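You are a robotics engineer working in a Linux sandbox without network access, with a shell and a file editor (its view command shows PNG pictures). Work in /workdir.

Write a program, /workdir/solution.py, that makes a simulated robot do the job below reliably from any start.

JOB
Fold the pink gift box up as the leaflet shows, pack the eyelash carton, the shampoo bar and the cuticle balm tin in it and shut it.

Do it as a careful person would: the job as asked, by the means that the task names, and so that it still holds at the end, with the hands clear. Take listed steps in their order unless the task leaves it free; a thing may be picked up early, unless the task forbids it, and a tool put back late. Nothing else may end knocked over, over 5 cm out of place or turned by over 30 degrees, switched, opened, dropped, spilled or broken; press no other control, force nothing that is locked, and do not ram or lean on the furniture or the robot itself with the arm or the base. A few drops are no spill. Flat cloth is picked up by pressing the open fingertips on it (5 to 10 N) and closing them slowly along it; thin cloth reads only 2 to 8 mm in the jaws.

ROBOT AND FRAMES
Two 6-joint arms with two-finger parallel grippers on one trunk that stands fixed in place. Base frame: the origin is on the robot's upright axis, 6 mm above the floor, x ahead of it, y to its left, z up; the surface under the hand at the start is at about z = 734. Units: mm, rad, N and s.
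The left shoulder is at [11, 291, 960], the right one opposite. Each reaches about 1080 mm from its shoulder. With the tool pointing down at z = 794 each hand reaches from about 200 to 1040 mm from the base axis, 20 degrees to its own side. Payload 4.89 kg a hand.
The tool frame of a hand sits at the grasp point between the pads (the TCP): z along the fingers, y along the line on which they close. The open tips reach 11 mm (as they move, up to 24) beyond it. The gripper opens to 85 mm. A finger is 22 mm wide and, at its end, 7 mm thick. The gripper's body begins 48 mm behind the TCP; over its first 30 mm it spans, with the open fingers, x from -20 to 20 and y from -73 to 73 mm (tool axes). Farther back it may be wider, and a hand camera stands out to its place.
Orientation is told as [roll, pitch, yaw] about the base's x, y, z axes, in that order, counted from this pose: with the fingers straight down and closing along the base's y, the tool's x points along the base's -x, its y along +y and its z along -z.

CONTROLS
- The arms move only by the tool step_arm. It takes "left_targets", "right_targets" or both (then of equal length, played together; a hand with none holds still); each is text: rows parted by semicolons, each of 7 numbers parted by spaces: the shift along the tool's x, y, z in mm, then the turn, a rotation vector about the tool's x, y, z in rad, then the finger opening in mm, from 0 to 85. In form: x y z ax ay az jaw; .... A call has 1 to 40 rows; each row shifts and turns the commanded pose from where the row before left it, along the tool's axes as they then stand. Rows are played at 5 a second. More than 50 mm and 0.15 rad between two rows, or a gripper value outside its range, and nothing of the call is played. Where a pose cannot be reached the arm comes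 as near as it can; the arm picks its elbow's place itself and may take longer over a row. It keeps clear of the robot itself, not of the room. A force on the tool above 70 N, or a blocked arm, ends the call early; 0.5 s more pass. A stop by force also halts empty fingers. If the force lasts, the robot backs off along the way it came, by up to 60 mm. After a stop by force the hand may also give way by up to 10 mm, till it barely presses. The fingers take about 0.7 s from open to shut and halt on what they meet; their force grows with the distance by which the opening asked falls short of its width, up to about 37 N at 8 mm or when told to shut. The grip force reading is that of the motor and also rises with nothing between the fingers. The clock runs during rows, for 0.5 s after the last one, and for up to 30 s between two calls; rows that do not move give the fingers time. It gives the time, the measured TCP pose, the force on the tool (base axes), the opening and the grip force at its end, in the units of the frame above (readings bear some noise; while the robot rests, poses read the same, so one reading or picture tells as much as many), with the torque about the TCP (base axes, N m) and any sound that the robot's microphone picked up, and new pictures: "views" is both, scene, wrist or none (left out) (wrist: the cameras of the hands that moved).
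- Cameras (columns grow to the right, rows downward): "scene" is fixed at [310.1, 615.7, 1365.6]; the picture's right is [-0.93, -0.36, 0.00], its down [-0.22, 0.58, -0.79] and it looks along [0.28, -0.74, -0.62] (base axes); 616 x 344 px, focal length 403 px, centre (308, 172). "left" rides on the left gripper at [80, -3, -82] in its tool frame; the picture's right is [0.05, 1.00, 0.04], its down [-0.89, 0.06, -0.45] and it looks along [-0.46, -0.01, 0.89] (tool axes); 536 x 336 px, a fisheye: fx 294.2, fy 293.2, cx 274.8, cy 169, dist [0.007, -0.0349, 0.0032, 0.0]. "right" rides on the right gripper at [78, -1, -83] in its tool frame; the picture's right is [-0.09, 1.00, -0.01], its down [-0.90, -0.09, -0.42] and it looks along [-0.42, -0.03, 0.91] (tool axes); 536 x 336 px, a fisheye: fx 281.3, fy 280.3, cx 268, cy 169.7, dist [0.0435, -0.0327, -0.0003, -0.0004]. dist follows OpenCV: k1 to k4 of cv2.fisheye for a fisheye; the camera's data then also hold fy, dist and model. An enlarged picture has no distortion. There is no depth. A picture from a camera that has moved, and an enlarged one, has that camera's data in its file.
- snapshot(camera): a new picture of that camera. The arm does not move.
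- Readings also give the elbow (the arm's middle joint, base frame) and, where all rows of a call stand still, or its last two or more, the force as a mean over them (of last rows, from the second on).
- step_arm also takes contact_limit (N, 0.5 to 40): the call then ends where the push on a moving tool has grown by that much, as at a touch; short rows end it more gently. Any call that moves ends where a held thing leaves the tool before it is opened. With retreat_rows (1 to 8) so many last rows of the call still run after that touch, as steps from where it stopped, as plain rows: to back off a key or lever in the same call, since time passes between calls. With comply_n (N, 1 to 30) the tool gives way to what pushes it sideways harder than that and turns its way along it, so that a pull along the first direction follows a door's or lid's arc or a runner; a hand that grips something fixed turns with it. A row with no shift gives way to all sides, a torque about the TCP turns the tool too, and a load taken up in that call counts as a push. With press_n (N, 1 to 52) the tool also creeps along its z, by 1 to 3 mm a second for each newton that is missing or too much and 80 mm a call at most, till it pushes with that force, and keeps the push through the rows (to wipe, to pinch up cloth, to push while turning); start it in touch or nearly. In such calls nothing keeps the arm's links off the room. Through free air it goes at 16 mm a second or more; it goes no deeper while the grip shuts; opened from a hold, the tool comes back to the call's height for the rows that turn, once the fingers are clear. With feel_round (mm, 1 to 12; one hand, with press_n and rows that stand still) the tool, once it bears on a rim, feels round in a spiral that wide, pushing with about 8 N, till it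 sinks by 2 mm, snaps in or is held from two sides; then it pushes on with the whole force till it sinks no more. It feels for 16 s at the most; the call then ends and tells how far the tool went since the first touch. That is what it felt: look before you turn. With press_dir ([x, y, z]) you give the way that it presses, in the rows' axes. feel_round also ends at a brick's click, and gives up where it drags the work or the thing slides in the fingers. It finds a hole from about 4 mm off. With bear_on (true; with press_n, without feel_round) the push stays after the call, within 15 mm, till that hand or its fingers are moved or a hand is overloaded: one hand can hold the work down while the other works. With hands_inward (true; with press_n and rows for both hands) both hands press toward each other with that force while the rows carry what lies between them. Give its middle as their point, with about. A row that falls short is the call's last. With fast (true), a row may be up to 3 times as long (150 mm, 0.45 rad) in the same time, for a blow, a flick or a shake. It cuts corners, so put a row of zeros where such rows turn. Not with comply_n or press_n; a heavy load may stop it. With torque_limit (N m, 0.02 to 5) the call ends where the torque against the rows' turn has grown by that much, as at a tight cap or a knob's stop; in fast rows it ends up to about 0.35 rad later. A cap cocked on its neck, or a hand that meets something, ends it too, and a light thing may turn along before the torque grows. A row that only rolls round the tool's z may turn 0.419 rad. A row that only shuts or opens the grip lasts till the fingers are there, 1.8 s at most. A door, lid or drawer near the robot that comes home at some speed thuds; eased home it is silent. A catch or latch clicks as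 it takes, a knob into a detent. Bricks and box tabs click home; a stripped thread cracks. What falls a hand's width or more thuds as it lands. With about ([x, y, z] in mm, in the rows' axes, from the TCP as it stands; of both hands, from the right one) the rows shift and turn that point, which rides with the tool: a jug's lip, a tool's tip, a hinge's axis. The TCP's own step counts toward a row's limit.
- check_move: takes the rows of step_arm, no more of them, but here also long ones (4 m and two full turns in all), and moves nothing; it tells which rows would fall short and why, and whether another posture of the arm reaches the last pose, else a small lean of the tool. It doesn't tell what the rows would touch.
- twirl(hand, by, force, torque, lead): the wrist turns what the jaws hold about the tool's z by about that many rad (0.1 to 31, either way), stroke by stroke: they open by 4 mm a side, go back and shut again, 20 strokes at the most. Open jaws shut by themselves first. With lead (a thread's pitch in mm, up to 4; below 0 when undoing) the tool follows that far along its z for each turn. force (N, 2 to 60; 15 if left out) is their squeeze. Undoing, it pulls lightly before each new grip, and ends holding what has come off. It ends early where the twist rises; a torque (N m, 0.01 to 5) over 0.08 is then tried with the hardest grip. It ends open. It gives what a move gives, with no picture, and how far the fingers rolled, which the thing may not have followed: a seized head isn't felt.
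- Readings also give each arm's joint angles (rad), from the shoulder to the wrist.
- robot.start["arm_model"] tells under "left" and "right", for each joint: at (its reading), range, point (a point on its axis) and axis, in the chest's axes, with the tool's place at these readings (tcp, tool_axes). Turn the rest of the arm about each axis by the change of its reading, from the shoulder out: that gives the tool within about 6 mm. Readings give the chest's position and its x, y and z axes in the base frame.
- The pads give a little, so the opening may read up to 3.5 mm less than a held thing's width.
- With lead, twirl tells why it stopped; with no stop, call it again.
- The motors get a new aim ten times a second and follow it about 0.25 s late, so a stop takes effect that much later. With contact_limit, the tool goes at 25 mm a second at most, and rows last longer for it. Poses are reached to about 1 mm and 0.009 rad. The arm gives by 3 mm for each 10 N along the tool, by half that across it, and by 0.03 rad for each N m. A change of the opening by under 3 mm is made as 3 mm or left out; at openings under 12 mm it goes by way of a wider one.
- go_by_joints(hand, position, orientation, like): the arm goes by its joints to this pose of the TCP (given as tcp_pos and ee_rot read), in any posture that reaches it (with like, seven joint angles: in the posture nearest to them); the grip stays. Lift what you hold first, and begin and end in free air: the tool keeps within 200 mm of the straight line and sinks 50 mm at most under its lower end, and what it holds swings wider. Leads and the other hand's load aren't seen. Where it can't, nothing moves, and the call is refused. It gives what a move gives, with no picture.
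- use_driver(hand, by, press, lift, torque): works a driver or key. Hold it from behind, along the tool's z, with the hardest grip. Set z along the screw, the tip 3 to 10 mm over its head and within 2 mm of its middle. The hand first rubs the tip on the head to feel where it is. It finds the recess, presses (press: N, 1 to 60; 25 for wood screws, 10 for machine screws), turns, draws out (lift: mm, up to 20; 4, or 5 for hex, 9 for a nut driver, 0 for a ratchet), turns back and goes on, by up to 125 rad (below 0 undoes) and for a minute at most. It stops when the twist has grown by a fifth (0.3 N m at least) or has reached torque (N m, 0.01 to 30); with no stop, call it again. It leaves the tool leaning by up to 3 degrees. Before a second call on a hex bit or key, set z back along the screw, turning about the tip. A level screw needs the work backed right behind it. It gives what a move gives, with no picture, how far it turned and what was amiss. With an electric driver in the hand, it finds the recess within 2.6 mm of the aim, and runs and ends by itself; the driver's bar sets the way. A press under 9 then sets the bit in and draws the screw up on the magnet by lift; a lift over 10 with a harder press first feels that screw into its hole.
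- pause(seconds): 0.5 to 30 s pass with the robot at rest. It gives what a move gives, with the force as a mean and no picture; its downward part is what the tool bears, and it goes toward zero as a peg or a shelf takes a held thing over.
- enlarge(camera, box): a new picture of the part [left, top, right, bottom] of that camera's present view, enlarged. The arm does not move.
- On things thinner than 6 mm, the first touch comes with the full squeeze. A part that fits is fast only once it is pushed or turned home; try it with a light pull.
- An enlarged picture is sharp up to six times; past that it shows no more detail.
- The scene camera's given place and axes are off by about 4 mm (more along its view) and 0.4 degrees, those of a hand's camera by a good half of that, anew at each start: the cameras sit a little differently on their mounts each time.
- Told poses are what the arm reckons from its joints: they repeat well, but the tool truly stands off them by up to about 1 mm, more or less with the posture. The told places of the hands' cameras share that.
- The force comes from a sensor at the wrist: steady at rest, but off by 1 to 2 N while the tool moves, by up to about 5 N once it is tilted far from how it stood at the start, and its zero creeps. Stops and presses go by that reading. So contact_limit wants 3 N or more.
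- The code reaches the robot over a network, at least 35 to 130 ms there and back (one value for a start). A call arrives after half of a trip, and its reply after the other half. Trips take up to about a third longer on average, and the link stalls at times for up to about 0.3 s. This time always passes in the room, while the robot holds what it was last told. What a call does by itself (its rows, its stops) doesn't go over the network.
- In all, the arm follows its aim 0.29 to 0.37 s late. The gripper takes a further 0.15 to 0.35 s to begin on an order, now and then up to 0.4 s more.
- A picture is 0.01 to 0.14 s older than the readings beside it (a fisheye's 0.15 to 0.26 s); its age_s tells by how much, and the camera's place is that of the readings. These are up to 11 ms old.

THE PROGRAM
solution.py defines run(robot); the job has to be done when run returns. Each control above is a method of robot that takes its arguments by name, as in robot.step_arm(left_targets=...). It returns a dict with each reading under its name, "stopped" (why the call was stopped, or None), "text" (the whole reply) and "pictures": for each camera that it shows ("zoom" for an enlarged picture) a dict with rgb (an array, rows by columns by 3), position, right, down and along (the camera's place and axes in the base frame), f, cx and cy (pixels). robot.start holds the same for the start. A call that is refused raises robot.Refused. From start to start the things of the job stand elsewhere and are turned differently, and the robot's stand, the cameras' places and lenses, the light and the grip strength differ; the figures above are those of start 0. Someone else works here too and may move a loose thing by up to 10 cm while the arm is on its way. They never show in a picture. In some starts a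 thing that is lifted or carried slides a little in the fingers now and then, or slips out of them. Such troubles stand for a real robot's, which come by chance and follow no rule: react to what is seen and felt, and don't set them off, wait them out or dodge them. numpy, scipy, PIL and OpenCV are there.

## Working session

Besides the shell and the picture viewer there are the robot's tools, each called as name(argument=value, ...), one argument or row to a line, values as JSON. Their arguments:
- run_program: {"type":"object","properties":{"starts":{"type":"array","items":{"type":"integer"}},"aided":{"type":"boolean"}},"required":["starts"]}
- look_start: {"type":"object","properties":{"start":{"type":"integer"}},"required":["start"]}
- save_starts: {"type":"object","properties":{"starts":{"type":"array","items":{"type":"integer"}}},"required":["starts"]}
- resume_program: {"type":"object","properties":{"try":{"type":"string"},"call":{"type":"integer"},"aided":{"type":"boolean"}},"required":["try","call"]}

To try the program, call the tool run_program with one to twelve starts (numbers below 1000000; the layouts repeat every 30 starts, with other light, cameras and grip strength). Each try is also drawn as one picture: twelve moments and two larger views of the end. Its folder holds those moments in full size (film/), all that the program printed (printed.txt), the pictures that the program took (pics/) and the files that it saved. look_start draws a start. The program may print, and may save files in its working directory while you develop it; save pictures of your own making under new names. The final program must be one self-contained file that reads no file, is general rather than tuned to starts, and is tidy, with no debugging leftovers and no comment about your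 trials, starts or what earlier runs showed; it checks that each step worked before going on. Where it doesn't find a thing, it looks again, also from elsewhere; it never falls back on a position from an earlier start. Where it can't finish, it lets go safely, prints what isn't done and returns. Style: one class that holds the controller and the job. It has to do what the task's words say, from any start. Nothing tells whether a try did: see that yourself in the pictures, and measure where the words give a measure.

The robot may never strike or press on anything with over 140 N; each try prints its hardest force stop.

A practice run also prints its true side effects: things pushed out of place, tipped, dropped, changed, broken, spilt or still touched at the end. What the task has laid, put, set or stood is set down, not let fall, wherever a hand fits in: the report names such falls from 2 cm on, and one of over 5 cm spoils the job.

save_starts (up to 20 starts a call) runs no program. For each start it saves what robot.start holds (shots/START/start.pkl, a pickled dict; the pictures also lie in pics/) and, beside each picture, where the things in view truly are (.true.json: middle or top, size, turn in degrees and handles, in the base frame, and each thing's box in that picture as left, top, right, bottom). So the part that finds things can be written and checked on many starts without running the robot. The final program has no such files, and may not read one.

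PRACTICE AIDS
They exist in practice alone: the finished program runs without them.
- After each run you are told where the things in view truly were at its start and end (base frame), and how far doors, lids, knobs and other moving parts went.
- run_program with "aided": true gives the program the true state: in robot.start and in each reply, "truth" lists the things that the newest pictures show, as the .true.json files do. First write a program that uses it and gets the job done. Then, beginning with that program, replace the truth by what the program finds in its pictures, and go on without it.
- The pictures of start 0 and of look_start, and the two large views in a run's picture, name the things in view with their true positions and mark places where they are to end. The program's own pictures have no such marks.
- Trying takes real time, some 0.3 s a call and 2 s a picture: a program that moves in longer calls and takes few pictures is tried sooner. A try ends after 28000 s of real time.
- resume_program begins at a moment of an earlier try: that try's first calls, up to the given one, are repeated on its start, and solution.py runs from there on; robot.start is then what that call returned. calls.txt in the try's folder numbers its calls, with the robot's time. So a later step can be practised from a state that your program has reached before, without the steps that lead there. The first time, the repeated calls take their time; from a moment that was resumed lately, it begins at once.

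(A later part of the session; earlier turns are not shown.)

```bash
cd /workdir && sed -n 1,420p solution.py
```

```text
"""Folds the pink gift box, packs the three goods in it and shuts it.

The box frame has its origin on the table under the middle of the box floor, X toward
the lid, Y to the left and Z up. A hand, or a side of the box, is +1 (left) or -1 (right);
an end of the box is +1 (back) or -1 (front). Lengths are in mm and angles in degrees.
"""
import re

import cv2
import numpy as np
from scipy.optimize import least_squares
from scipy.spatial.transform import Rotation

HAND = {1: 'left', -1: 'right'}
DOWN = np.diag([-1.0, 1.0, -1.0])
MOUNTS = [('mount', s, k) for s in HAND for k in range(6)]
BACK, FRONT = ('wall', 1), ('wall', -1)
TABLE_HEIGHT = 734
CARD = 2.8
EAR_BENT_BACK = -80
LID_CREASE = np.array([55, 0, 60.4])


def sin(angle):
    return np.sin(np.radians(angle))


def cos(angle):
    return np.cos(np.radians(angle))


def bearing(x, y):
    return np.degrees(np.arctan2(y, x))


def wrapped(angle, period=360):
    return (angle + period / 2) % period - period / 2


def unit(vector):
    return vector / np.linalg.norm(vector, axis=-1, keepdims=True)


def turn(axis, angle):
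    return Rotation.from_euler(axis, angle, degrees=True).as_matrix()


def tip_length(jaw):
    """How far the fingertips reach beyond the TCP at this opening."""
    return 24 + 57.15 * (np.sqrt(1 - (sin(-5.9) + jaw / 114.3) ** 2) - cos(5.9))


def blank_panels():
    """The flat blank: {panel: (parent, a point of its crease, the crease's axis, convex outline)}."""
    def whole(half):
        return half + [(x, -y) for x, y in half[::-1]]

    panels = {'floor': (None, (0, 0), (0, 0), whole([(-54, 93.2), (54, 93.2)]))}
    for end in (1, -1):
        panels['wall', end] = ('floor', (54 * end, 0), (0, -end), whole([(54 * end, 90), (112.7 * end, 90)]))
    panels['lid'] = (('wall', 1), (113, 0), (0, -1), whole([(113, 82), (217.6, 82)]))
    panels['tuck'] = ('lid', (217.6, 0), (0, -1), whole([(217.6, 77), (252, 77), (264.5, 71.5), (270.7, 58)]))
    for s in HAND:
        def flap(parent, y, outline, end=1):
            return parent, (0, s * y), (s, 0), np.array(outline) * [end, s]

        for end in (1, -1):
            panels['ear', s, end] = flap(('wall', end), 90,
                                         [(57, 90), (57, 136), (61, 139.5), (95, 139.5), (109, 115), (110, 90)], end)
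        panels['outer', s] = flap('floor', 93.2, [(-55.5, 93.2), (55.5, 93.2), (55.5, 152.3), (-55.5, 152.3)])
        panels['top', s] = flap(('outer', s), 152.3, [(-51.5, 152.3), (51.5, 152.3), (51.5, 159.2), (-51.5, 159.2)])
        panels['inner', s] = flap(('top', s), 159.2, [(-51.5, 159.2), (51.5, 159.2), (48.5, 217), (-48.5, 217)])
        for end in (1, -1):
            panels['tab', s, end] = flap(('inner', s), 217, [(19, 217), (38, 217), (37, 220), (20, 220)], end)
        panels['wing', s] = flap('lid', 82, [(116, 82), (119, 93), (125, 104), (135, 114), (147, 123), (161, 132),
                                             (194, 132), (211.5, 82)])
    return panels


PANELS = blank_panels()


def panel_edges():
    """The panels' sides as half planes, and points along them: (panel, x, y, outward x, outward y, is a cut edge)."""
    sides, points = np.zeros((len(PANELS), 8, 3)), []
    for index, (panel, (_, _, _, outline)) in enumerate(PANELS.items()):
        corners = np.array(outline, float)
        creases = [(np.array(point), np.abs(axis[::-1])) for key, (parent, point, axis, _) in PANELS.items()
                   if parent and panel in (key, parent) and key[0] != 'tab']
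        for side, (a, b) in enumerate(zip(corners, np.roll(corners, -1, axis=0))):
            outward = unit((b - a)[::-1] * [1, -1])
            outward *= np.sign(outward @ (a - corners.mean(axis=0)))
            sides[index, side] = [*outward, -outward @ a]
            cut = all(abs((a - point) @ across) + abs((b - point) @ across) > 1 for point, across in creases)
            count, bulge = round(np.linalg.norm(b - a) / 7), outward * (0.6 if cut else 1.9)
            points += [(index, *a + (b - a) * (k + 0.5) / count + bulge, *outward, cut) for k in range(count)]
    return sides, np.array(points)


SIDES, EDGES = panel_edges()


def panel_frames(state):
    """For each panel, the turn and the shift that take it from the flat blank into the base frame."""
    folds = Rotation.from_rotvec([np.radians(state[panel]) * np.array([*axis, 0])
                                  for panel, (_, _, axis, _) in PANELS.items()]).as_matrix()
    frames = {None: (turn('z', state['yaw']), place_of(state) + [0, 0, CARD / 2])}
    for fold, (panel, (parent, point, _, _)) in zip(folds, PANELS.items()):
        rot, shift = frames[parent]
        frames[panel] = rot @ fold, shift + (rot - rot @ fold)[:, :2] @ point
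    return [np.array([frames[panel][part] for panel in PANELS]) for part in (0, 1)]


def box_outline(state, eye, in_sight=False):
    """Points round the card's faces that are turned to the eye; with `in_sight`, also the
    directions along and out of the outline there, and which of the points show as an edge."""
    rots, shifts = panel_frames(state)
    owner = EDGES[:, 0].astype(int)
    eyes = np.einsum('pji,pj->pi', rots, eye - shifts)
    flat = np.c_[EDGES[:, 1:3], np.sign(eyes[owner, 2]) * CARD / 2]
    points = np.einsum('nij,nj->ni', rots[owner], flat) + shifts[owner]
    if not in_sight:
        return points

    def card_met(ends):
        rays = (ends - eye) @ rots
        share = -eyes[:, 2:] / (rays[..., 2] + 1e-9)
        met = eyes[:, None] + rays * share[..., None] + [0, 0, 1]
        return np.where((SIDES @ met.transpose(0, 2, 1)).max(axis=1) < 1, share, np.inf).min(axis=0)

    outward = np.einsum('nij,nj->ni', rots[owner, :, :2], EDGES[:, 3:5])
    along, sight = np.cross(rots[owner, :, 2], outward), unit(points - eye)
    aside = unit(np.cross(along, sight))
    aside *= np.sign(np.sum(aside * outward, axis=1, keepdims=True))
    shows_its_cut = EDGES[:, 5] * np.sum(outward * sight, axis=1) < -0.4
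    return points, along, aside, (card_met(points) > 1) & (shows_its_cut | np.isinf(card_met(points + 2.5 * aside)))


def place_of(state):
    return np.array([state['x'], state['y'], state['z']])


def camera(state, picture):
    """The place and the axes of a picture's camera, put right by what is known of its mount."""
    axes = np.array([picture['right'], picture['down'], picture['along']], float).T
    mount = np.array([state.get(('mount', picture.get('hand'), k), 0.0) for k in range(6)])
    return picture['position'] + axes @ mount[:3], axes @ cv2.Rodrigues(mount[3:] / 500)[0]


def project(state, picture, points):
    eye, axes = camera(state, picture)
    seen = (points - eye) @ axes
    flat = seen[..., :2] / np.maximum(seen[..., 2:], 1)
    if 'dist' in picture:
        radius = np.linalg.norm(flat, axis=-1, keepdims=True) + 1e-9
        angle = np.arctan(radius)
        flat = flat * angle * np.polyval([*picture['dist'][::-1], 1], angle ** 2) / radius
    return flat * [picture['f'], picture.get('fy', picture['f'])] + [picture['cx'], picture['cy']]


def sample(image, pixels, outside=0.0):
    return cv2.remap(image, np.clip(pixels, -9, 9999).astype(np.float32), None, cv2.INTER_LINEAR,
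                     borderValue=(outside,) * 3)


def pinkness(rgb):
    return rgb @ np.float32([0.35, -1, 0.65]) / (rgb.mean(axis=-1) + 25)


def pink_edges(_, rgb):
    """How steeply the pink ends, along strips of colours (strip, side by side, outward, rgb)."""
    return -np.gradient(pinkness(rgb.mean(axis=1)), axis=1) / 0.012


def find_edges(state, picture, reach):
    """Looks for an outline within `reach` pixels: gives the points' numbers, their normals, how far
    out along these the edges lie, and how many points should have shown."""
    points, along, aside, shown = state['outline'](state, camera(state, picture)[0], True)
    pixels = project(state, picture, points)
    shown &= np.all((pixels > 4) & (pixels < np.array(picture['rgb'].shape[1::-1]) - 5), axis=1)
    numbers = np.flatnonzero(shown)
    if not len(numbers):
        return numbers, np.zeros((0, 2)), np.zeros(0), 0
    crowded = np.linalg.norm(pixels[numbers, None] - pixels[numbers], axis=2) < 4
    numbers = numbers[~np.tril(crowded, -2).any(axis=1)]
    pixels = pixels[numbers]
    tangent = unit(project(state, picture, (points + along)[numbers]) - pixels)
    normal = tangent[:, ::-1] * [1, -1]
    normal *= np.sign(np.sum(normal * (project(state, picture, (points + aside)[numbers]) - pixels), axis=1))[:, None]
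    steps = np.arange(-reach - 2, reach + 3)
    strips = (pixels[:, None, None] + tangent[:, None, None] * np.array([-2, 0, 2])[:, None, None]
              + normal[:, None, None] * steps[:, None])
    colours = sample(picture['smooth'], strips.reshape(len(numbers), -1, 2))
    profile = state['contrast'](state, colours.reshape(len(numbers), 3, -1, 3))
    before, here, after = profile[:, 1:-3], profile[:, 2:-2], profile[:, 3:-1]
    peaks = np.where((here > 1) & (here >= before) & (here > after), here / (1 + (steps[2:-2] / reach) ** 2), 0)
    found = np.flatnonzero(peaks.max(axis=1) > 0)
    best = found, peaks[found].argmax(axis=1)
    offset = best[1] - reach + (after - before)[best] / (2 * (2 * here - before - after)[best])
    return numbers[found], normal[found], np.sum(pixels * normal, axis=1)[found] + offset, len(numbers)


def agreement(state, pictures):
    """How many points of an outline lie on an edge in the pictures, and how many should."""
    edges = [find_edges(state, picture, 2) for picture in pictures]
    return np.array([(len(numbers), due) for numbers, _, _, due in edges]).sum(axis=0)


def is_seen(state, pictures, share=0.5):
    hits, due = agreement(state, pictures)
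    return hits > max(share * due, 20)


def fit(state, pictures, spread, reaches):
    """The state whose outline lies best on the pictures' edges; `spread` tells how far each value may be off."""
    def moved(steps):
        return {**state, **{key: state[key] + step * spread[key] for key, step in zip(spread, steps)}}

    def misses(steps):
        trial, parts = moved(steps), [2 * steps]
        for picture, (numbers, normal, distance, _) in zip(pictures, edges):
            pixels = project(trial, picture, state['outline'](trial, camera(trial, picture)[0])[numbers])
            miss = np.sum(pixels * normal, axis=1) - distance
            parts.append(np.sign(miss) * reach / 4 * np.sqrt(np.log1p((4 * miss / reach) ** 2)))
        return np.concatenate(parts)

    steps = np.zeros(len(spread))
    for reach in reaches:
        edges = [find_edges(moved(steps), picture, reach) for picture in pictures]
        steps = least_squares(misses, steps, method='lm', ftol=1e-3).x
    return moved(steps)


def search(state, pictures, span, swing, step):
    """The box's likeliest place within `span` and `swing`: pink just inside its outline, none just outside."""
    line = np.arange(-span, span + 1, step)
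    shifts = np.stack(np.meshgrid(line, line, 0), axis=-1).reshape(-1, 1, 3)
    yaws = state['yaw'] + np.arange(-swing, swing + 1, step / 3)
    scores = np.zeros((len(yaws), len(shifts)))
    for picture in pictures:
        pink = cv2.GaussianBlur(pinkness(picture['smooth']), (0, 0), 1.5)
        for score, yaw in zip(scores, yaws):
            points, _, aside, shown = box_outline({**state, 'yaw': yaw}, camera(state, picture)[0], True)
            probes = [(points + way * step * aside)[shown][::3] + shifts for way in (-0.7, 0.7)]
            inside, outside = (sample(pink, project(state, picture, probe), np.nan) for probe in probes)
            score += np.nansum(np.clip((inside - outside) / 0.04, -1, 1), axis=1)
    yaw, shift = np.unravel_index(scores.argmax(), scores.shape)
    return {**state, 'x': state['x'] + shifts[shift, 0, 0], 'y': state['y'] + shifts[shift, 0, 1], 'yaw': yaws[yaw]}


def teal(rgb):
    return (rgb[..., 1] - rgb[..., 0] - np.abs(rgb[..., 2] - rgb[..., 1]) / 2) / (rgb.mean(axis=-1) + 25) / 0.35


def dark(rgb):
    return -np.log(rgb.mean(axis=-1) + 25)


BAR = dict(name='shampoo bar', round=False, length=70, width=48, height=19, bevel=0.7,
           colour=teal, likeness=0.9, likeness_in_box=1.3, room=7, squeeze=8)
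TIN = dict(name='cuticle balm tin', round=True, length=49, width=49, height=17, bevel=2.2,
           colour=None, likeness=0.4, likeness_in_box=0.55, room=20, squeeze=8)
CARTON = dict(name='eyelash carton', round=False, length=96, width=46, height=16, bevel=0.6,
              colour=dark, likeness=0.75, likeness_in_box=0.95, room=8, squeeze=3.3)
ITEM_SPREAD = {'x': 5, 'y': 5, 'z': 3, 'heading': 8, 'length': 5, 'width': 3, 'height': 1.5}


def item_edges(item, rgb):
    """As pink_edges, for one of the goods."""
    slope = -np.gradient((item['colour'] or dark)(rgb.mean(axis=1)), axis=1)
    return slope / 0.04 if item['colour'] else np.abs(slope) / 0.015


def item_outline(item, eye, in_sight=False):
    """As box_outline, for a block or a round tin that lies flat."""
    if item['round']:
        outward = np.c_[cos(np.arange(40) * 9), sin(np.arange(40) * 9), np.zeros(40)]
        points = outward * item['width'] / 2
    else:
        outward = np.repeat([[1, 0, 0], [0, 1, 0], [-1, 0, 0], [0, -1, 0]], 10, axis=0)
        points = outward + outward[:, [1, 0, 2]] * np.tile(np.linspace(-0.8, 0.8, 10), 4)[:, None]
        points = points * [item['length'] / 2, item['width'] / 2, 0]
    rot = turn('z', item['heading'])
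    points, outward = (points - item['bevel'] * outward) @ rot.T + place_of(item), outward @ rot.T
    points[np.sum(outward * (points - eye), axis=1) > 0, 2] += item['height']
    return (points, np.cross([0, 0, 1], outward), outward, np.ones(40, bool)) if in_sight else points


def edge_directions(image, faint):
    """The direction of the edges in an image, whatever their sign and strength, as two channels."""
    down, right = np.gradient(image)
    return np.dstack([right ** 2 - down ** 2, 2 * right * down]) / (right ** 2 + down ** 2 + faint ** 2)[..., None]


def spot(item, pictures, span):
    """Where within `span` the pictures, laid on the plane of an item's top, are most like it; and how much."""
    line = np.arange(-span - 76, span + 77, 2.0)
    plane = np.dstack(np.meshgrid(line, line, item['height'])) + place_of(item)
    evidence = 0
    for picture in pictures:
        top = sample(picture['smooth'], project(item, picture, plane), np.nan)
        colour = np.gradient(item['colour'](top) if item['colour'] else np.zeros(top.shape[:2]))
        steps = np.dstack(colour) / (np.hypot(*colour)[..., None] + 0.15)
        evidence = evidence + np.nan_to_num(np.dstack([edge_directions(dark(top), 0.02), steps])) / len(pictures)
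    best, found = -np.inf, item
    grid = np.dstack(np.meshgrid(line[:77] + span, line[:77] + span))
    for heading in [0] if item['round'] else range(0, 180, 9):
        if item['round']:
            beyond = np.linalg.norm(grid, axis=2) - item['width'] / 2 + 2
        else:
            beyond = (np.abs(grid @ turn('z', heading)[:2, :2]) - [item['length'] / 2, item['width'] / 2]).max(axis=2)
        band = np.exp(-(beyond / 4) ** 2)[..., None]
        model = np.dstack([edge_directions(beyond, 0.1), *np.gradient(-beyond)]) * band / band.sum()
        _, score, _, (x, y) = cv2.minMaxLoc(cv2.matchTemplate(np.float32(evidence), np.float32(model), cv2.TM_CCORR))
        if score > best:
            best = score
            found = {**item, 'x': item['x'] + 2 * x - span, 'y': item['y'] + 2 * y - span, 'heading': heading}
    return found, best


class GiftBoxJob:
    def __init__(self, robot):
        self.robot = robot
        self.reading = dict(robot.start)
        self.aim = {s: self.pose(s) for s in HAND}
        self.jaw = {s: float(np.clip(self.width(s), 0, 85)) for s in HAND}
        self.zero = {s: np.zeros(3) for s in HAND}
        self.holding = None
        self.pinned = {}
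        self.way_out = {}
        self.known = dict.fromkeys([*PANELS, *MOUNTS, 'x', 'y', 'z', 'yaw'], 0.0)
        self.known.update(outline=box_outline, contrast=pink_edges)
        self.hints = []
        self.stopped_at = None
        self.clicks = 0

    @property
    def origin(self):
        return place_of(self.known)

    @property
    def axes(self):
        return turn('z', self.known['yaw'])

    # ---- readings and poses ----

    def note(self, reply):
        self.reading.update(reply)
        self.clicks += ''.join(re.findall(r'heard:.*', reply.get('text', ''))).count('click')
        return reply

    def pose(self, s):
        rot = Rotation.from_euler('xyz', self.reading[HAND[s] + '_ee_rot']).as_matrix()
        return np.array(self.reading[HAND[s] + '_tcp_pos'], float), rot @ DOWN

    def width(self, s):
        return self.reading[HAND[s] + '_gripper_width']

    def force(self, s):
        """The force on a hand, in box axes."""
        return self.axes.T @ np.array(self.reading[HAND[s] + '_contact_force'], float)

    def to_base(self, s, point):
        """A point of the box frame, its Y counted toward side s, in the base frame."""
        return self.origin + self.axes @ (np.array(point, float) * [1, s, 1])

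    def to_box(self, s, point):
        return self.axes.T @ (point - self.origin) * [1, s, 1]

    def tip(self, s, pad=0):
        """Where the fingertips are in the box frame, Y counted toward the hand's side."""
        place, rot = self.pose(s)
        return self.to_box(s, place + rot @ [0, s * pad * self.jaw[s] / 2, tip_length(self.jaw[s])])

    @staticmethod
    def shoulder(s):
        return np.array([60.0, 420.0 * s, 960.0])

    def from_shoulder(self, s, point):
        return np.linalg.norm((point - self.shoulder(s))[:2])

    def posture(self, s, place, rot):
        """For a pose: how much farther the arm could stretch, and how far its last joint is rolled."""
        wrist = place - 242 * rot[:, 2] - self.shoulder(s)
        swing = bearing(*wrist[:2]) + s * np.degrees(np.arcsin(min(1, 133 / np.hypot(*wrist[:2]))))
        across = np.array([-sin(swing), cos(swing), 0])
        link = unit(np.cross(rot[:, 2], across))
        spare = 817 - np.linalg.norm(wrist - 100 * link + 133 * s * across)
        return spare, bearing(link @ -rot[:, 0], link @ rot[:, 1])

    def reachable(self, s, point, rot, jaw=0, pad=0):
        """The pose with the fingertips at a point, leaned and rolled no more than the arm needs."""
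        offset = np.array([0, s * pad * jaw / 2, tip_length(jaw)])
        for _ in range(70):
            spare, roll = self.posture(s, point - rot @ offset, rot)
            if spare < 8:
                axis = unit(np.cross((self.shoulder(s) - point + 266 * rot[:, 2]) * [1, 1, 0], rot[:, 2]))
                rot = Rotation.from_rotvec(axis * np.radians(0.5)).as_matrix() @ rot
            elif abs(roll) > 171:
                rot = rot @ turn('z', -np.sign(roll))
            else:
                break
        return point - rot @ offset, rot, jaw

    def at(self, s, point, out=0, back=0, spin=0, jaw=0, pad=0):
        """The pose of hand s with its fingertips at a point of the box frame.

        Y and the angles are mirrored for the right hand. The wrist leans `out` to the hand's own
        side and `back` to the front of the box. At `spin` 0 the hand's camera is at the front, at
        -90 on the outside. `pad` (+1, -1) puts the edge of one pad at the point.
        """
        rot = self.axes @ turn('x', -s * out) @ turn('y', -back) @ turn('z', s * spin) @ DOWN
        return self.reachable(s, self.to_base(s, point), rot, jaw, pad)

    def shifted(self, s, shift, jaw=None):
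        """The aim of a hand, shifted in the box frame (Y toward the hand's side)."""
        place, rot = self.aim[s]
        jaw = self.jaw[s] if jaw is None else jaw
        return self.reachable(s, place + rot[:, 2] * tip_length(jaw) + self.to_base(s, shift) - self.origin, rot, jaw)
```

```bash
cd /workdir && sed -n 420,800p solution.py
```

```text
    # ---- motion ----

    def wait(self, seconds):
        self.note(self.robot.pause(seconds=seconds))

    def go(self, s, *poses, step=35, tries=4, **options):
        """Moves a hand through (place, rot, jaw) poses; tells whether it got to the last one.

        A call that ends because card slid off the fingers, or a row fell short, is taken up again.
        """
        self.pinned.pop(s, None)
        rows, (was, was_rot) = [], self.aim[s]
        for place, rot, jaw in poses:
            twist = Rotation.from_matrix(was_rot.T @ rot).as_rotvec()
            count = int(np.ceil(max(1, np.linalg.norm(place - was) / step, np.linalg.norm(twist) / 0.14) - 1e-6))
            for share in np.arange(1, count + 1) / count:
                turned = was_rot @ Rotation.from_rotvec(twist * share).as_matrix()
                rows.append((was + (place - was) * share, turned, jaw))
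            was, was_rot = place, rot
        for first in range(0, len(rows), 40):
            reply = self.play(s, rows[first:first + 40], **options)
            if reply['stopped'] and -s in self.pinned:
                self.play(-s, [self.pinned[-s]])
            if reply['stopped'] and 'left the tool' not in reply['stopped']:
                return False
            if reply['stopped'] or 'short by' in reply['text']:
                row = re.search(r'row (\d+)', reply['stopped'] or reply['text'])
                rest = rows[min(first + (int(row.group(1)) if row else 40), len(rows) - 1):]
                return tries > 1 and self.go(s, *rest, step=step, tries=tries - 1, **options)
        return True

    def play(self, s, rows, **options):
        """One call of step_arm through poses that lie a row apart."""
        lines = []
        for place, rot, jaw in rows:
            was, was_rot = self.aim[s]
            numbers = [*was_rot.T @ (place - was), *Rotation.from_matrix(was_rot.T @ rot).as_rotvec(), jaw]
            lines.append(' '.join('%.5f' % number for number in numbers))
            self.aim[s], self.jaw[s] = (place, rot), jaw
        reply = self.note(self.robot.step_arm(**{HAND[s] + '_targets': ';'.join(lines)}, **options))
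        if reply['stopped']:
            self.stopped_at = self.pose(s)[0]
            self.aim = {hand: self.pose(hand) for hand in HAND}
        elif 'short by' in reply['text']:
            self.aim[s] = self.pose(s)
        return reply

    def stand_aside(self, s):
        """Lets go of the box and waits on the hand's own side of it, clear of the other arm's shoulder."""
        for y in range(200, 401, 20):
            if self.from_shoulder(-s, self.to_base(s, (-40, y, 0))) > 350:
                break
        self.go(s, *self.way_out.pop(s, []), self.at(s, (-40, y, 130), 25, 10, -45))

    def press(self, s, way, push):
        """Comes down along a way that ends 10 mm over the card, and keeps bearing on it."""
        self.go(s, *way)
        self.way_out[s] = way[::-1]
        free = self.force(s)[2]
        self.go(s, self.shifted(s, (0, 0, -18)), step=5)
        for _ in range(3):
            missing = push - (self.force(s)[2] - free)
            if missing < 3:
                break
            self.go(s, self.shifted(s, (0, 0, -min(missing / 2.6, 7))), step=5)
        self.pinned[s] = (*self.aim[s], self.jaw[s])

    def hold_floor(self, s, x=3, y=25, out=28, back=7, spin=-90, push=30):
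        """Pins the box floor to the table with the shut fingers."""
        def pose(x, y, z):
            return self.at(s, (x, y, z), out, back, spin)

        touch = CARD + np.abs(pose(x, y, 0)[1][2, :2]) @ [11, 4.7]
        self.go(s, *self.way_out.pop(s, [])[:2])
        self.press(s, [pose(min(x, -15), y + 35, 110), pose(x, y, 30), pose(x, y, touch + 10)], push)

    def hold_by_back_wall(self, s):
        """Pins the floor clear of the front wall's swing; the hand leans on the lid only once the box is fast."""
        self.hold_floor(s, 25, 3, 37, 24, 0, 36)
        place, rot = self.aim[s]
        self.go(s, self.at(s, self.to_box(s, place + rot[:, 2] * tip_length(0)) - [0, 0, 2], 37, 9))
        self.pinned[s] = (*self.aim[s], 0)

    def hold_by_raised_side(self, s):
        """Pins the floor with the hand's camera turned clear of the half-raised side wall."""
        self.hold_floor(s, 1, 19, 25, 10, -45)

    def hold_rim(self, s, y=99):
        """Holds the box down by the top of the hand's own side wall, by default clear of the lid's swing."""
        self.press(s, [self.at(s, (-15, *point), 26, 12, -90) for point in ((125, 110), (y, 85), (y, 70))], 24)

    def slide_clear(self):
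        """Slides a box that lies close under a shoulder back to where its lid lay, to leave both arms room."""
        s = self.nearer_hand(0, 0)
        way = min(470 - self.from_shoulder(s, self.origin), 110)
        if way > 20:
            self.pinned.clear()
            self.swap(s, self.hold_floor)
            self.go(s, self.shifted(s, (way, 0, 0)), step=4)
            self.known['x'], self.known['y'], _ = self.to_base(s, (way - 6, 0, 0))
            self.way_out[s] = [self.shifted(s, (-6, 0, 25)), self.shifted(s, (-25, 35, 120))]

    # ---- seeing ----

    @staticmethod
    def smoothed(picture, s=None):
        return {**picture, 'hand': s, 'smooth': cv2.GaussianBlur(np.float32(picture['rgb']), (0, 0), 1)}

    def picture(self, s):
        """A picture without distortion from a hand's camera, once the hand has come to rest."""
        self.wait(0.5)
        reply = self.note(self.robot.enlarge(camera=HAND[s], box=[100, 0, 436, 336]))
        return self.smoothed(reply['pictures']['zoom'], s)

    def easiest_heading(self, s, target):
        return bearing(*(target - self.shoulder(s))[:2])

    def look_at(self, s, target, heading, slant, distance):
        """A picture of a point (base frame), looking along a heading and by `slant` off the vertical."""
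        easiest = self.easiest_heading(s, target)
        heading = easiest - s * np.clip(s * wrapped(easiest - heading), s * (easiest - bearing(*target[:2])), 140)
        for _ in range(60):
            rot = turn('z', heading) @ turn('y', 17 - slant) @ DOWN
            eye = target - distance * (turn('z', heading) @ [sin(slant), 0, -cos(slant)])
            place = eye - rot @ [79, 0, -82]
            if self.posture(s, place, rot)[0] > 25 and self.from_shoulder(-s, eye) > 330:
                break
            heading += np.clip(easiest - heading, -3, 3)
            slant += 0.3
        self.go(s, (place, rot, 85))
        return self.picture(s)

    def look_at_box(self, s, azimuths=(0, 50)):
        """Pictures of the box, from as near its front as the other arm allows round to the hand's side."""
        first = max(25, s * wrapped(self.known['yaw'] - bearing(*self.origin[:2])) + 8)
        return [self.look_at(s, self.to_base(s, (10, 20, 65)), self.known['yaw'] - s * (first + azimuth), 45, 370)
                for azimuth in azimuths]

    def find_blank(self):
        """Finds the flat blank, and by its outline how the hands' cameras sit on their mounts."""
        spread = {'x': 20, 'y': 20, 'z': 15, 'yaw': 5}
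        pictures = [self.smoothed(picture) for picture in self.robot.start['pictures'].values()]
        for ahead in (None, 500, 700):
            if ahead:
                pictures = [self.look_at(s, np.array([ahead, 240 * s, TABLE_HEIGHT]), 0, 30, 550) for s in HAND]
                pictures.append(self.smoothed(self.robot.snapshot(camera='scene')['pictures']['scene']))
            state = search({**self.known, 'x': 600, 'y': 0, 'z': TABLE_HEIGHT}, pictures, 575, 180, 25)
            state = fit(search(state, pictures, 30, 12, 10), pictures, spread, (10, 6))
            if not is_seen(state, pictures, 0.3):
                continue
            self.known, close = state, []
            for s in HAND:
                target = self.to_base(s, (50, 0, 0))
                close += [self.look_at(s, target, self.easiest_heading(s, target) - s * azimuth, slant, 400)
                          for azimuth, slant in ((-30, 40), (30, 20), (90, 40))]
                self.stand_aside(s)
            state = fit(fit(state, close, spread, (14, 7)), close, {**spread, **dict.fromkeys(MOUNTS, 2.5)}, (7, 4, 3))
            if all(is_seen(state, [picture], 0.4) for picture in close):
                self.known = state
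                return
        raise RuntimeError('the flat box was not found')

    def inspect(self, s, *steps):
        """Sees where the box is and how far some steps, each {panel: the angle it should bring}, have come.

        Each panel is sought between that angle and its last known one. A box that has slid is no longer held.
        """
        def merit(trial):
            hits, due = agreement(trial, pictures)
            return hits - 0.6 * due

        for azimuths, span in (((0, 50), 0), ((70, 20), 120), ((0, 40, 80), 200)):
            pictures = self.look_at_box(s, azimuths)
            state = {**self.known, **{panel: angle for step in steps for panel, angle in step.items()}}
            if span:
                state = search(state, pictures, span, 45, 10)
            for step in steps or [{}]:
                spread = {'x': 6, 'y': 6, 'yaw': 3, BACK: 3, FRONT: 3, 'lid': 6, **dict.fromkeys(step, 15)}
                trials = [fit({**state, **{panel: angle + short * (self.known[panel] - angle)
                                           for panel, angle in step.items()}}, pictures, spread, (14, 8, 4))
                          for short in np.linspace(0, 1, 5 if step else 1)]
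                state = max(trials, key=lambda trial: merit(trial) + 5 * (trial is trials[0]))
            if is_seen(state, pictures):
                held, self.known = self.tip(-s), state
                if np.linalg.norm(self.tip(-s) - held) > 10:
                    self.pinned.clear()
                return
        raise RuntimeError('the box was lost from sight')

    def item_at(self, kind, place):
        """One of the goods at its usual size, standing on a place."""
        return {**{key: self.known[key] for key in MOUNTS}, 'heading': 0, **kind, **dict(zip('xyz', place)),
                'outline': item_outline, 'contrast': item_edges}

    def grip_heading(self, s, item):
        """Of the headings along an item, the one that suits the arm best."""
        easiest = self.easiest_heading(s, place_of(item))
        return easiest if item['round'] else easiest + wrapped(item['heading'] - easiest, 180)

    def likely_places(self, s, kind):
        """Where an item may lie: where goods were last seen or lost, then where it seems to show from high above."""
        yield from self.hints[::-1][:2]
        for aside in (400, 200, 600):
            glimpses = []
            for ahead in (540, 780):
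                target = np.array([ahead, self.known['y'] + s * aside, self.known['z'] + 6])
                picture = self.look_at(s, target, self.easiest_heading(s, target), 25, 540)
                glimpses.append(spot(self.item_at(kind, target), [picture], 280))
            for item, likeness in sorted(glimpses, key=lambda glimpse: -glimpse[1]):
                if likeness > 0.75 * kind['likeness'] and self.within_reach(s, item):
                    yield place_of(item)

    def within_reach(self, s, item):
        """Whether the hand could take an item from where it seems to lie."""
        in_box = np.all(np.abs(self.to_box(s, place_of(item))[:2]) < (60, 100))
        return not in_box and 250 < self.from_shoulder(s, place_of(item)) < 1030

    def find_item(self, s, kind):
        """One of the goods, as measured in pictures from three sides, or None."""
        for x, y, _ in self.likely_places(s, kind):
            target = np.array([x, y, self.known['z'] + 6])
            heading = self.easiest_heading(s, target)
            pictures = [self.look_at(s, target, heading + azimuth, 35, 330) for azimuth in (55, -55)]
            item, likeness = spot(self.item_at(kind, target), pictures, 220)
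            if likeness < 0.75 * kind['likeness'] or not self.within_reach(s, item):
                continue
            if np.linalg.norm(place_of(item) - target) > 100:
                pictures = [self.look_at(s, place_of(item), heading + azimuth, 35, 330) for azimuth in (-55, 55)]
            pictures.append(self.look_at(s, place_of(item) + [0, 0, 9], self.grip_heading(s, item), 25, 230))
            item = fit(item, pictures, ITEM_SPREAD, (10, 6, 3))
            if is_seen(item, pictures, 0.7) and spot(item, pictures, 4)[1] > kind['likeness']:
                self.hints.append(place_of(item))
                return item
        return None

    # ---- folding ----

    def feel_table(self, s, pose_at, pad):
        """The height to aim at for the fingertip to bear lightly on the table under pose_at(z)."""
        self.go(s, pose_at(10))
        self.zero[s] = self.force(s)
        self.go(s, pose_at(-8), step=2, contact_limit=4)
        return self.tip(s, pad)[2] - 2

    def bear_on_edge(self, s, pose_at, outward, past, push):
        """Sets a pad against a flap's edge; gives how far past it pose_at(past) has to aim."""
        self.go(s, pose_at(-4), pose_at(past), step=3)
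        for _ in range(3):
            missing = push - (self.force(s) - self.zero[s]) @ outward
            if missing < 1:
                break
            past += min(missing / 1.5, 3)
            self.go(s, pose_at(past))
        return past

    def lift_back_wall(self, s):
        """Rubs the lid up off the table by a wing's edge, then pulls the back wall up by it."""
        def edge(past, z, a=0):
            radius = 93.3 - past
            point = 113 + radius * cos(a), 97 - 0.15 * past, z + radius * sin(a)
            return self.at(s, point, 0, 0.8 * a - 5, -73, 50, 1)

        def fork(a, away=0):
            radius = np.interp(a, [0, 30, 60], [143, 135, 130]) + away
            return self.at(s, (54 + radius * cos(a), 100, max(6, radius * sin(a))), 8,
                           np.interp(a, [20, 60], [-8, -20]), -80, 85, 1)

        self.go(s, self.at(s, (130, 130, 130), 0, 5, -73, 50), edge(-10, 40))
        table = self.feel_table(s, lambda z: edge(-10, z), 1)
        past = self.bear_on_edge(s, lambda past: edge(past, table), [1, 0, 0], 7, 10.5)
        self.go(s, *(edge(past, table, a) for a in [*range(1, 10), *range(10, 51, 2)]))
        self.go(s, edge(-12, table, 50), fork(20, 28), fork(0, 16), step=20)
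        self.go(s, *map(fork, range(0, 126, 5)), step=12)
        self.go(s, fork(110, 5), fork(100, 45), self.at(s, (60, 200, 180), 8, -5, -80, 85, 1), step=20)

    def crease_back_wall(self, s):
        """Bends the wall far over and waits, so that it springs back to upright."""
        def push(a):
            return self.at(s, (59 + 50 * cos(a), 35, 5 + 50 * sin(a)), 30, -10, -90)

        self.go(s, self.at(s, (60, 210, 130), 10, 10, -90), self.at(s, (165, 170, 70), 10, 0, -90),
                self.at(s, (165, 35, 50), 30, -10, -90))
        self.go(s, *map(push, range(80, 141, 10)), push(152), step=12)
        self.wait(6)
        self.go(s, *map(push, range(130, 79, -10)), self.at(s, (140, 35, 60), 30, -10, -90), step=15)
        self.go(s, self.at(s, (140, 200, 110), 15, 0, -90))
        self.stand_aside(s)

    def raise_back_wall(self, s):
        if self.known[BACK] < 50:
            self.lift_back_wall(s)
        self.crease_back_wall(s)

    def lift_front_wall(self, s):
        def edge(past, z, a=0):
            return self.at(s, (-54 - 58.4 * cos(a) - 1.4 * sin(a) + past, 25, z + 58.4 * sin(a)), 0, 5, -90, 50, -1)

        self.go(s, self.at(s, (-110, 100, 150), 0, 5, -90, 50), edge(-10, 60))
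        table = self.feel_table(s, lambda z: edge(-10, z), -1)
        past = self.bear_on_edge(s, lambda past: edge(past, table), [-1, 0, 0], 10, 14)
        self.go(s, *(edge(past, table, a) for a in [*range(1, 20), *range(20, 50, 2)]))
        self.go(s, edge(-12, 45), edge(-12, 80), step=15)

    def crease_front_wall(self, s):
        def push(a):
            return self.at(s, (-65 - 48 * cos(a), 55, 2 + 48 * sin(a)), 25)

        self.go(s, self.at(s, (-135, 55, 80), 25), self.at(s, (-135, 55, 7), 25), step=20)
        self.go(s, *map(push, range(10, 141, 10)), push(153), step=10)
        self.wait(6)
        self.go(s, *map(push, range(120, 49, -10)), self.at(s, (-110, 55, 40), 25), self.at(s, (-110, 100, 110), 25))

    def fold_ear(self, s, end):
        """Folds an ear in, far enough for it to spring back to square."""
        def pose(x, y, z, out, back=10):
            return self.at(s, (end * x, y, z), out if end > 0 else 35, back if end > 0 else 0)

        def round_ear(radius, angle, z, out):
            return pose(55 - radius * sin(angle), 90 + radius * cos(angle), z, out)

        behind = min(self.known['ear', s, end], -14) - 32
        self.go(s, pose(10, 175, 60, 35), round_ear(85, -23, 25, 35), round_ear(80, behind / 2 - 8, 24, 36),
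                round_ear(72, behind + 12, 21, 41), round_ear(49, behind, 18, 48))
        self.go(s, round_ear(43, behind / 2 - 8, 18, 50), pose(66, 127, 18, 51), pose(48, 124, 18, 51),
                pose(33, 113, 16, 51), pose(25, 96, 14, 45), pose(24, 58, 14, 45, 15), step=8)
        self.wait(6)
        self.go(s, pose(24, 110, 14, 45), pose(10, 160, 30, 35), step=15)

    def nudge_walls(self, s):
        """Pushes the back and front walls upright: only then does a side wall close over their ears."""
        for end in (1, -1):
            def pose(x, y, out=45):
                return self.at(s, (end * x, y, 35), out if end > 0 else 25)

            self.go(s, pose(10, 175, 30), pose(88, 170, 30), pose(88, 75))
            self.go(s, pose(65.5, 75), pose(80, 75), step=5)
            self.go(s, pose(88, 75), pose(88, 170, 30))

    def lift_side_edge(self, s):
        def edge(past, z, a=0):
            return self.at(s, (0, 159.2 + (57.8 - past) * cos(a), z + (57.8 - past) * sin(a)), 5, 0, 0, 50, 1)

        self.go(s, edge(-10, 50))
        table = self.feel_table(s, lambda z: edge(-10, z), 1)
        past = self.bear_on_edge(s, lambda past: edge(past, table), [0, s, 0], 7, 11)
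        self.go(s, *(edge(past, table, a) for a in [*range(1, 10), *range(10, 52, 2)]))
        self.go(s, edge(-15, 55), step=15)

    def raise_side(self, s):
        def fork(a, away=0):
            radius = np.interp(a, [0, 30, 60], [118, 111, 106]) + away
            return self.at(s, (0, 93.2 + radius * cos(a), max(4, radius * sin(a))), 20, min(0.4 * a, 18), 0, 50, 1)

        if self.known['outer', s] + self.known['inner', s] < 10:
            self.lift_side_edge(s)
        self.go(s, fork(20, 30), fork(0, 18), step=20)
        self.go(s, *map(fork, range(0, 106, 5)), step=10)
        self.go(s, *map(fork, range(100, 49, -10)), fork(50, 50), step=20)

    def crease_side(self, s):
        """Bends the inner wall over the ears; the fingertip slides away from the top, so both creases there bend."""
        def pose(y, z, out=0):
            return self.at(s, (0, y, z), out, 14)

        self.go(s, pose(205, 140, 15), pose(215, 100, 20), pose(200, 60, 28))
        self.go(s, pose(160, 62, 28), pose(130, 75, 22), pose(110, 80, 15), pose(90, 80, 10), step=8)
        self.go(s, pose(76, 77, 8), pose(66, 68, 6), pose(59, 54, 4), pose(56, 41), pose(56, 31), step=5)
        self.wait(3)
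        self.go(s, pose(55, 55, 4), pose(58, 75, 8), pose(80, 120, 15), step=8)
        self.go(s, pose(170, 130, 20))

    def lock_side(self, s):
        """The outer finger sets the side wall upright, the inner one rolls it in.

        Leaning the shut jaws out lifts the tabs over the floor; leaning them in draws the tabs into their slots.
        """
        def outer(y, z, out, jaw):
            return self.at(s, (0, y, z), out, 14, 0, jaw, 1)

        def inner(y, z, out=0):
```

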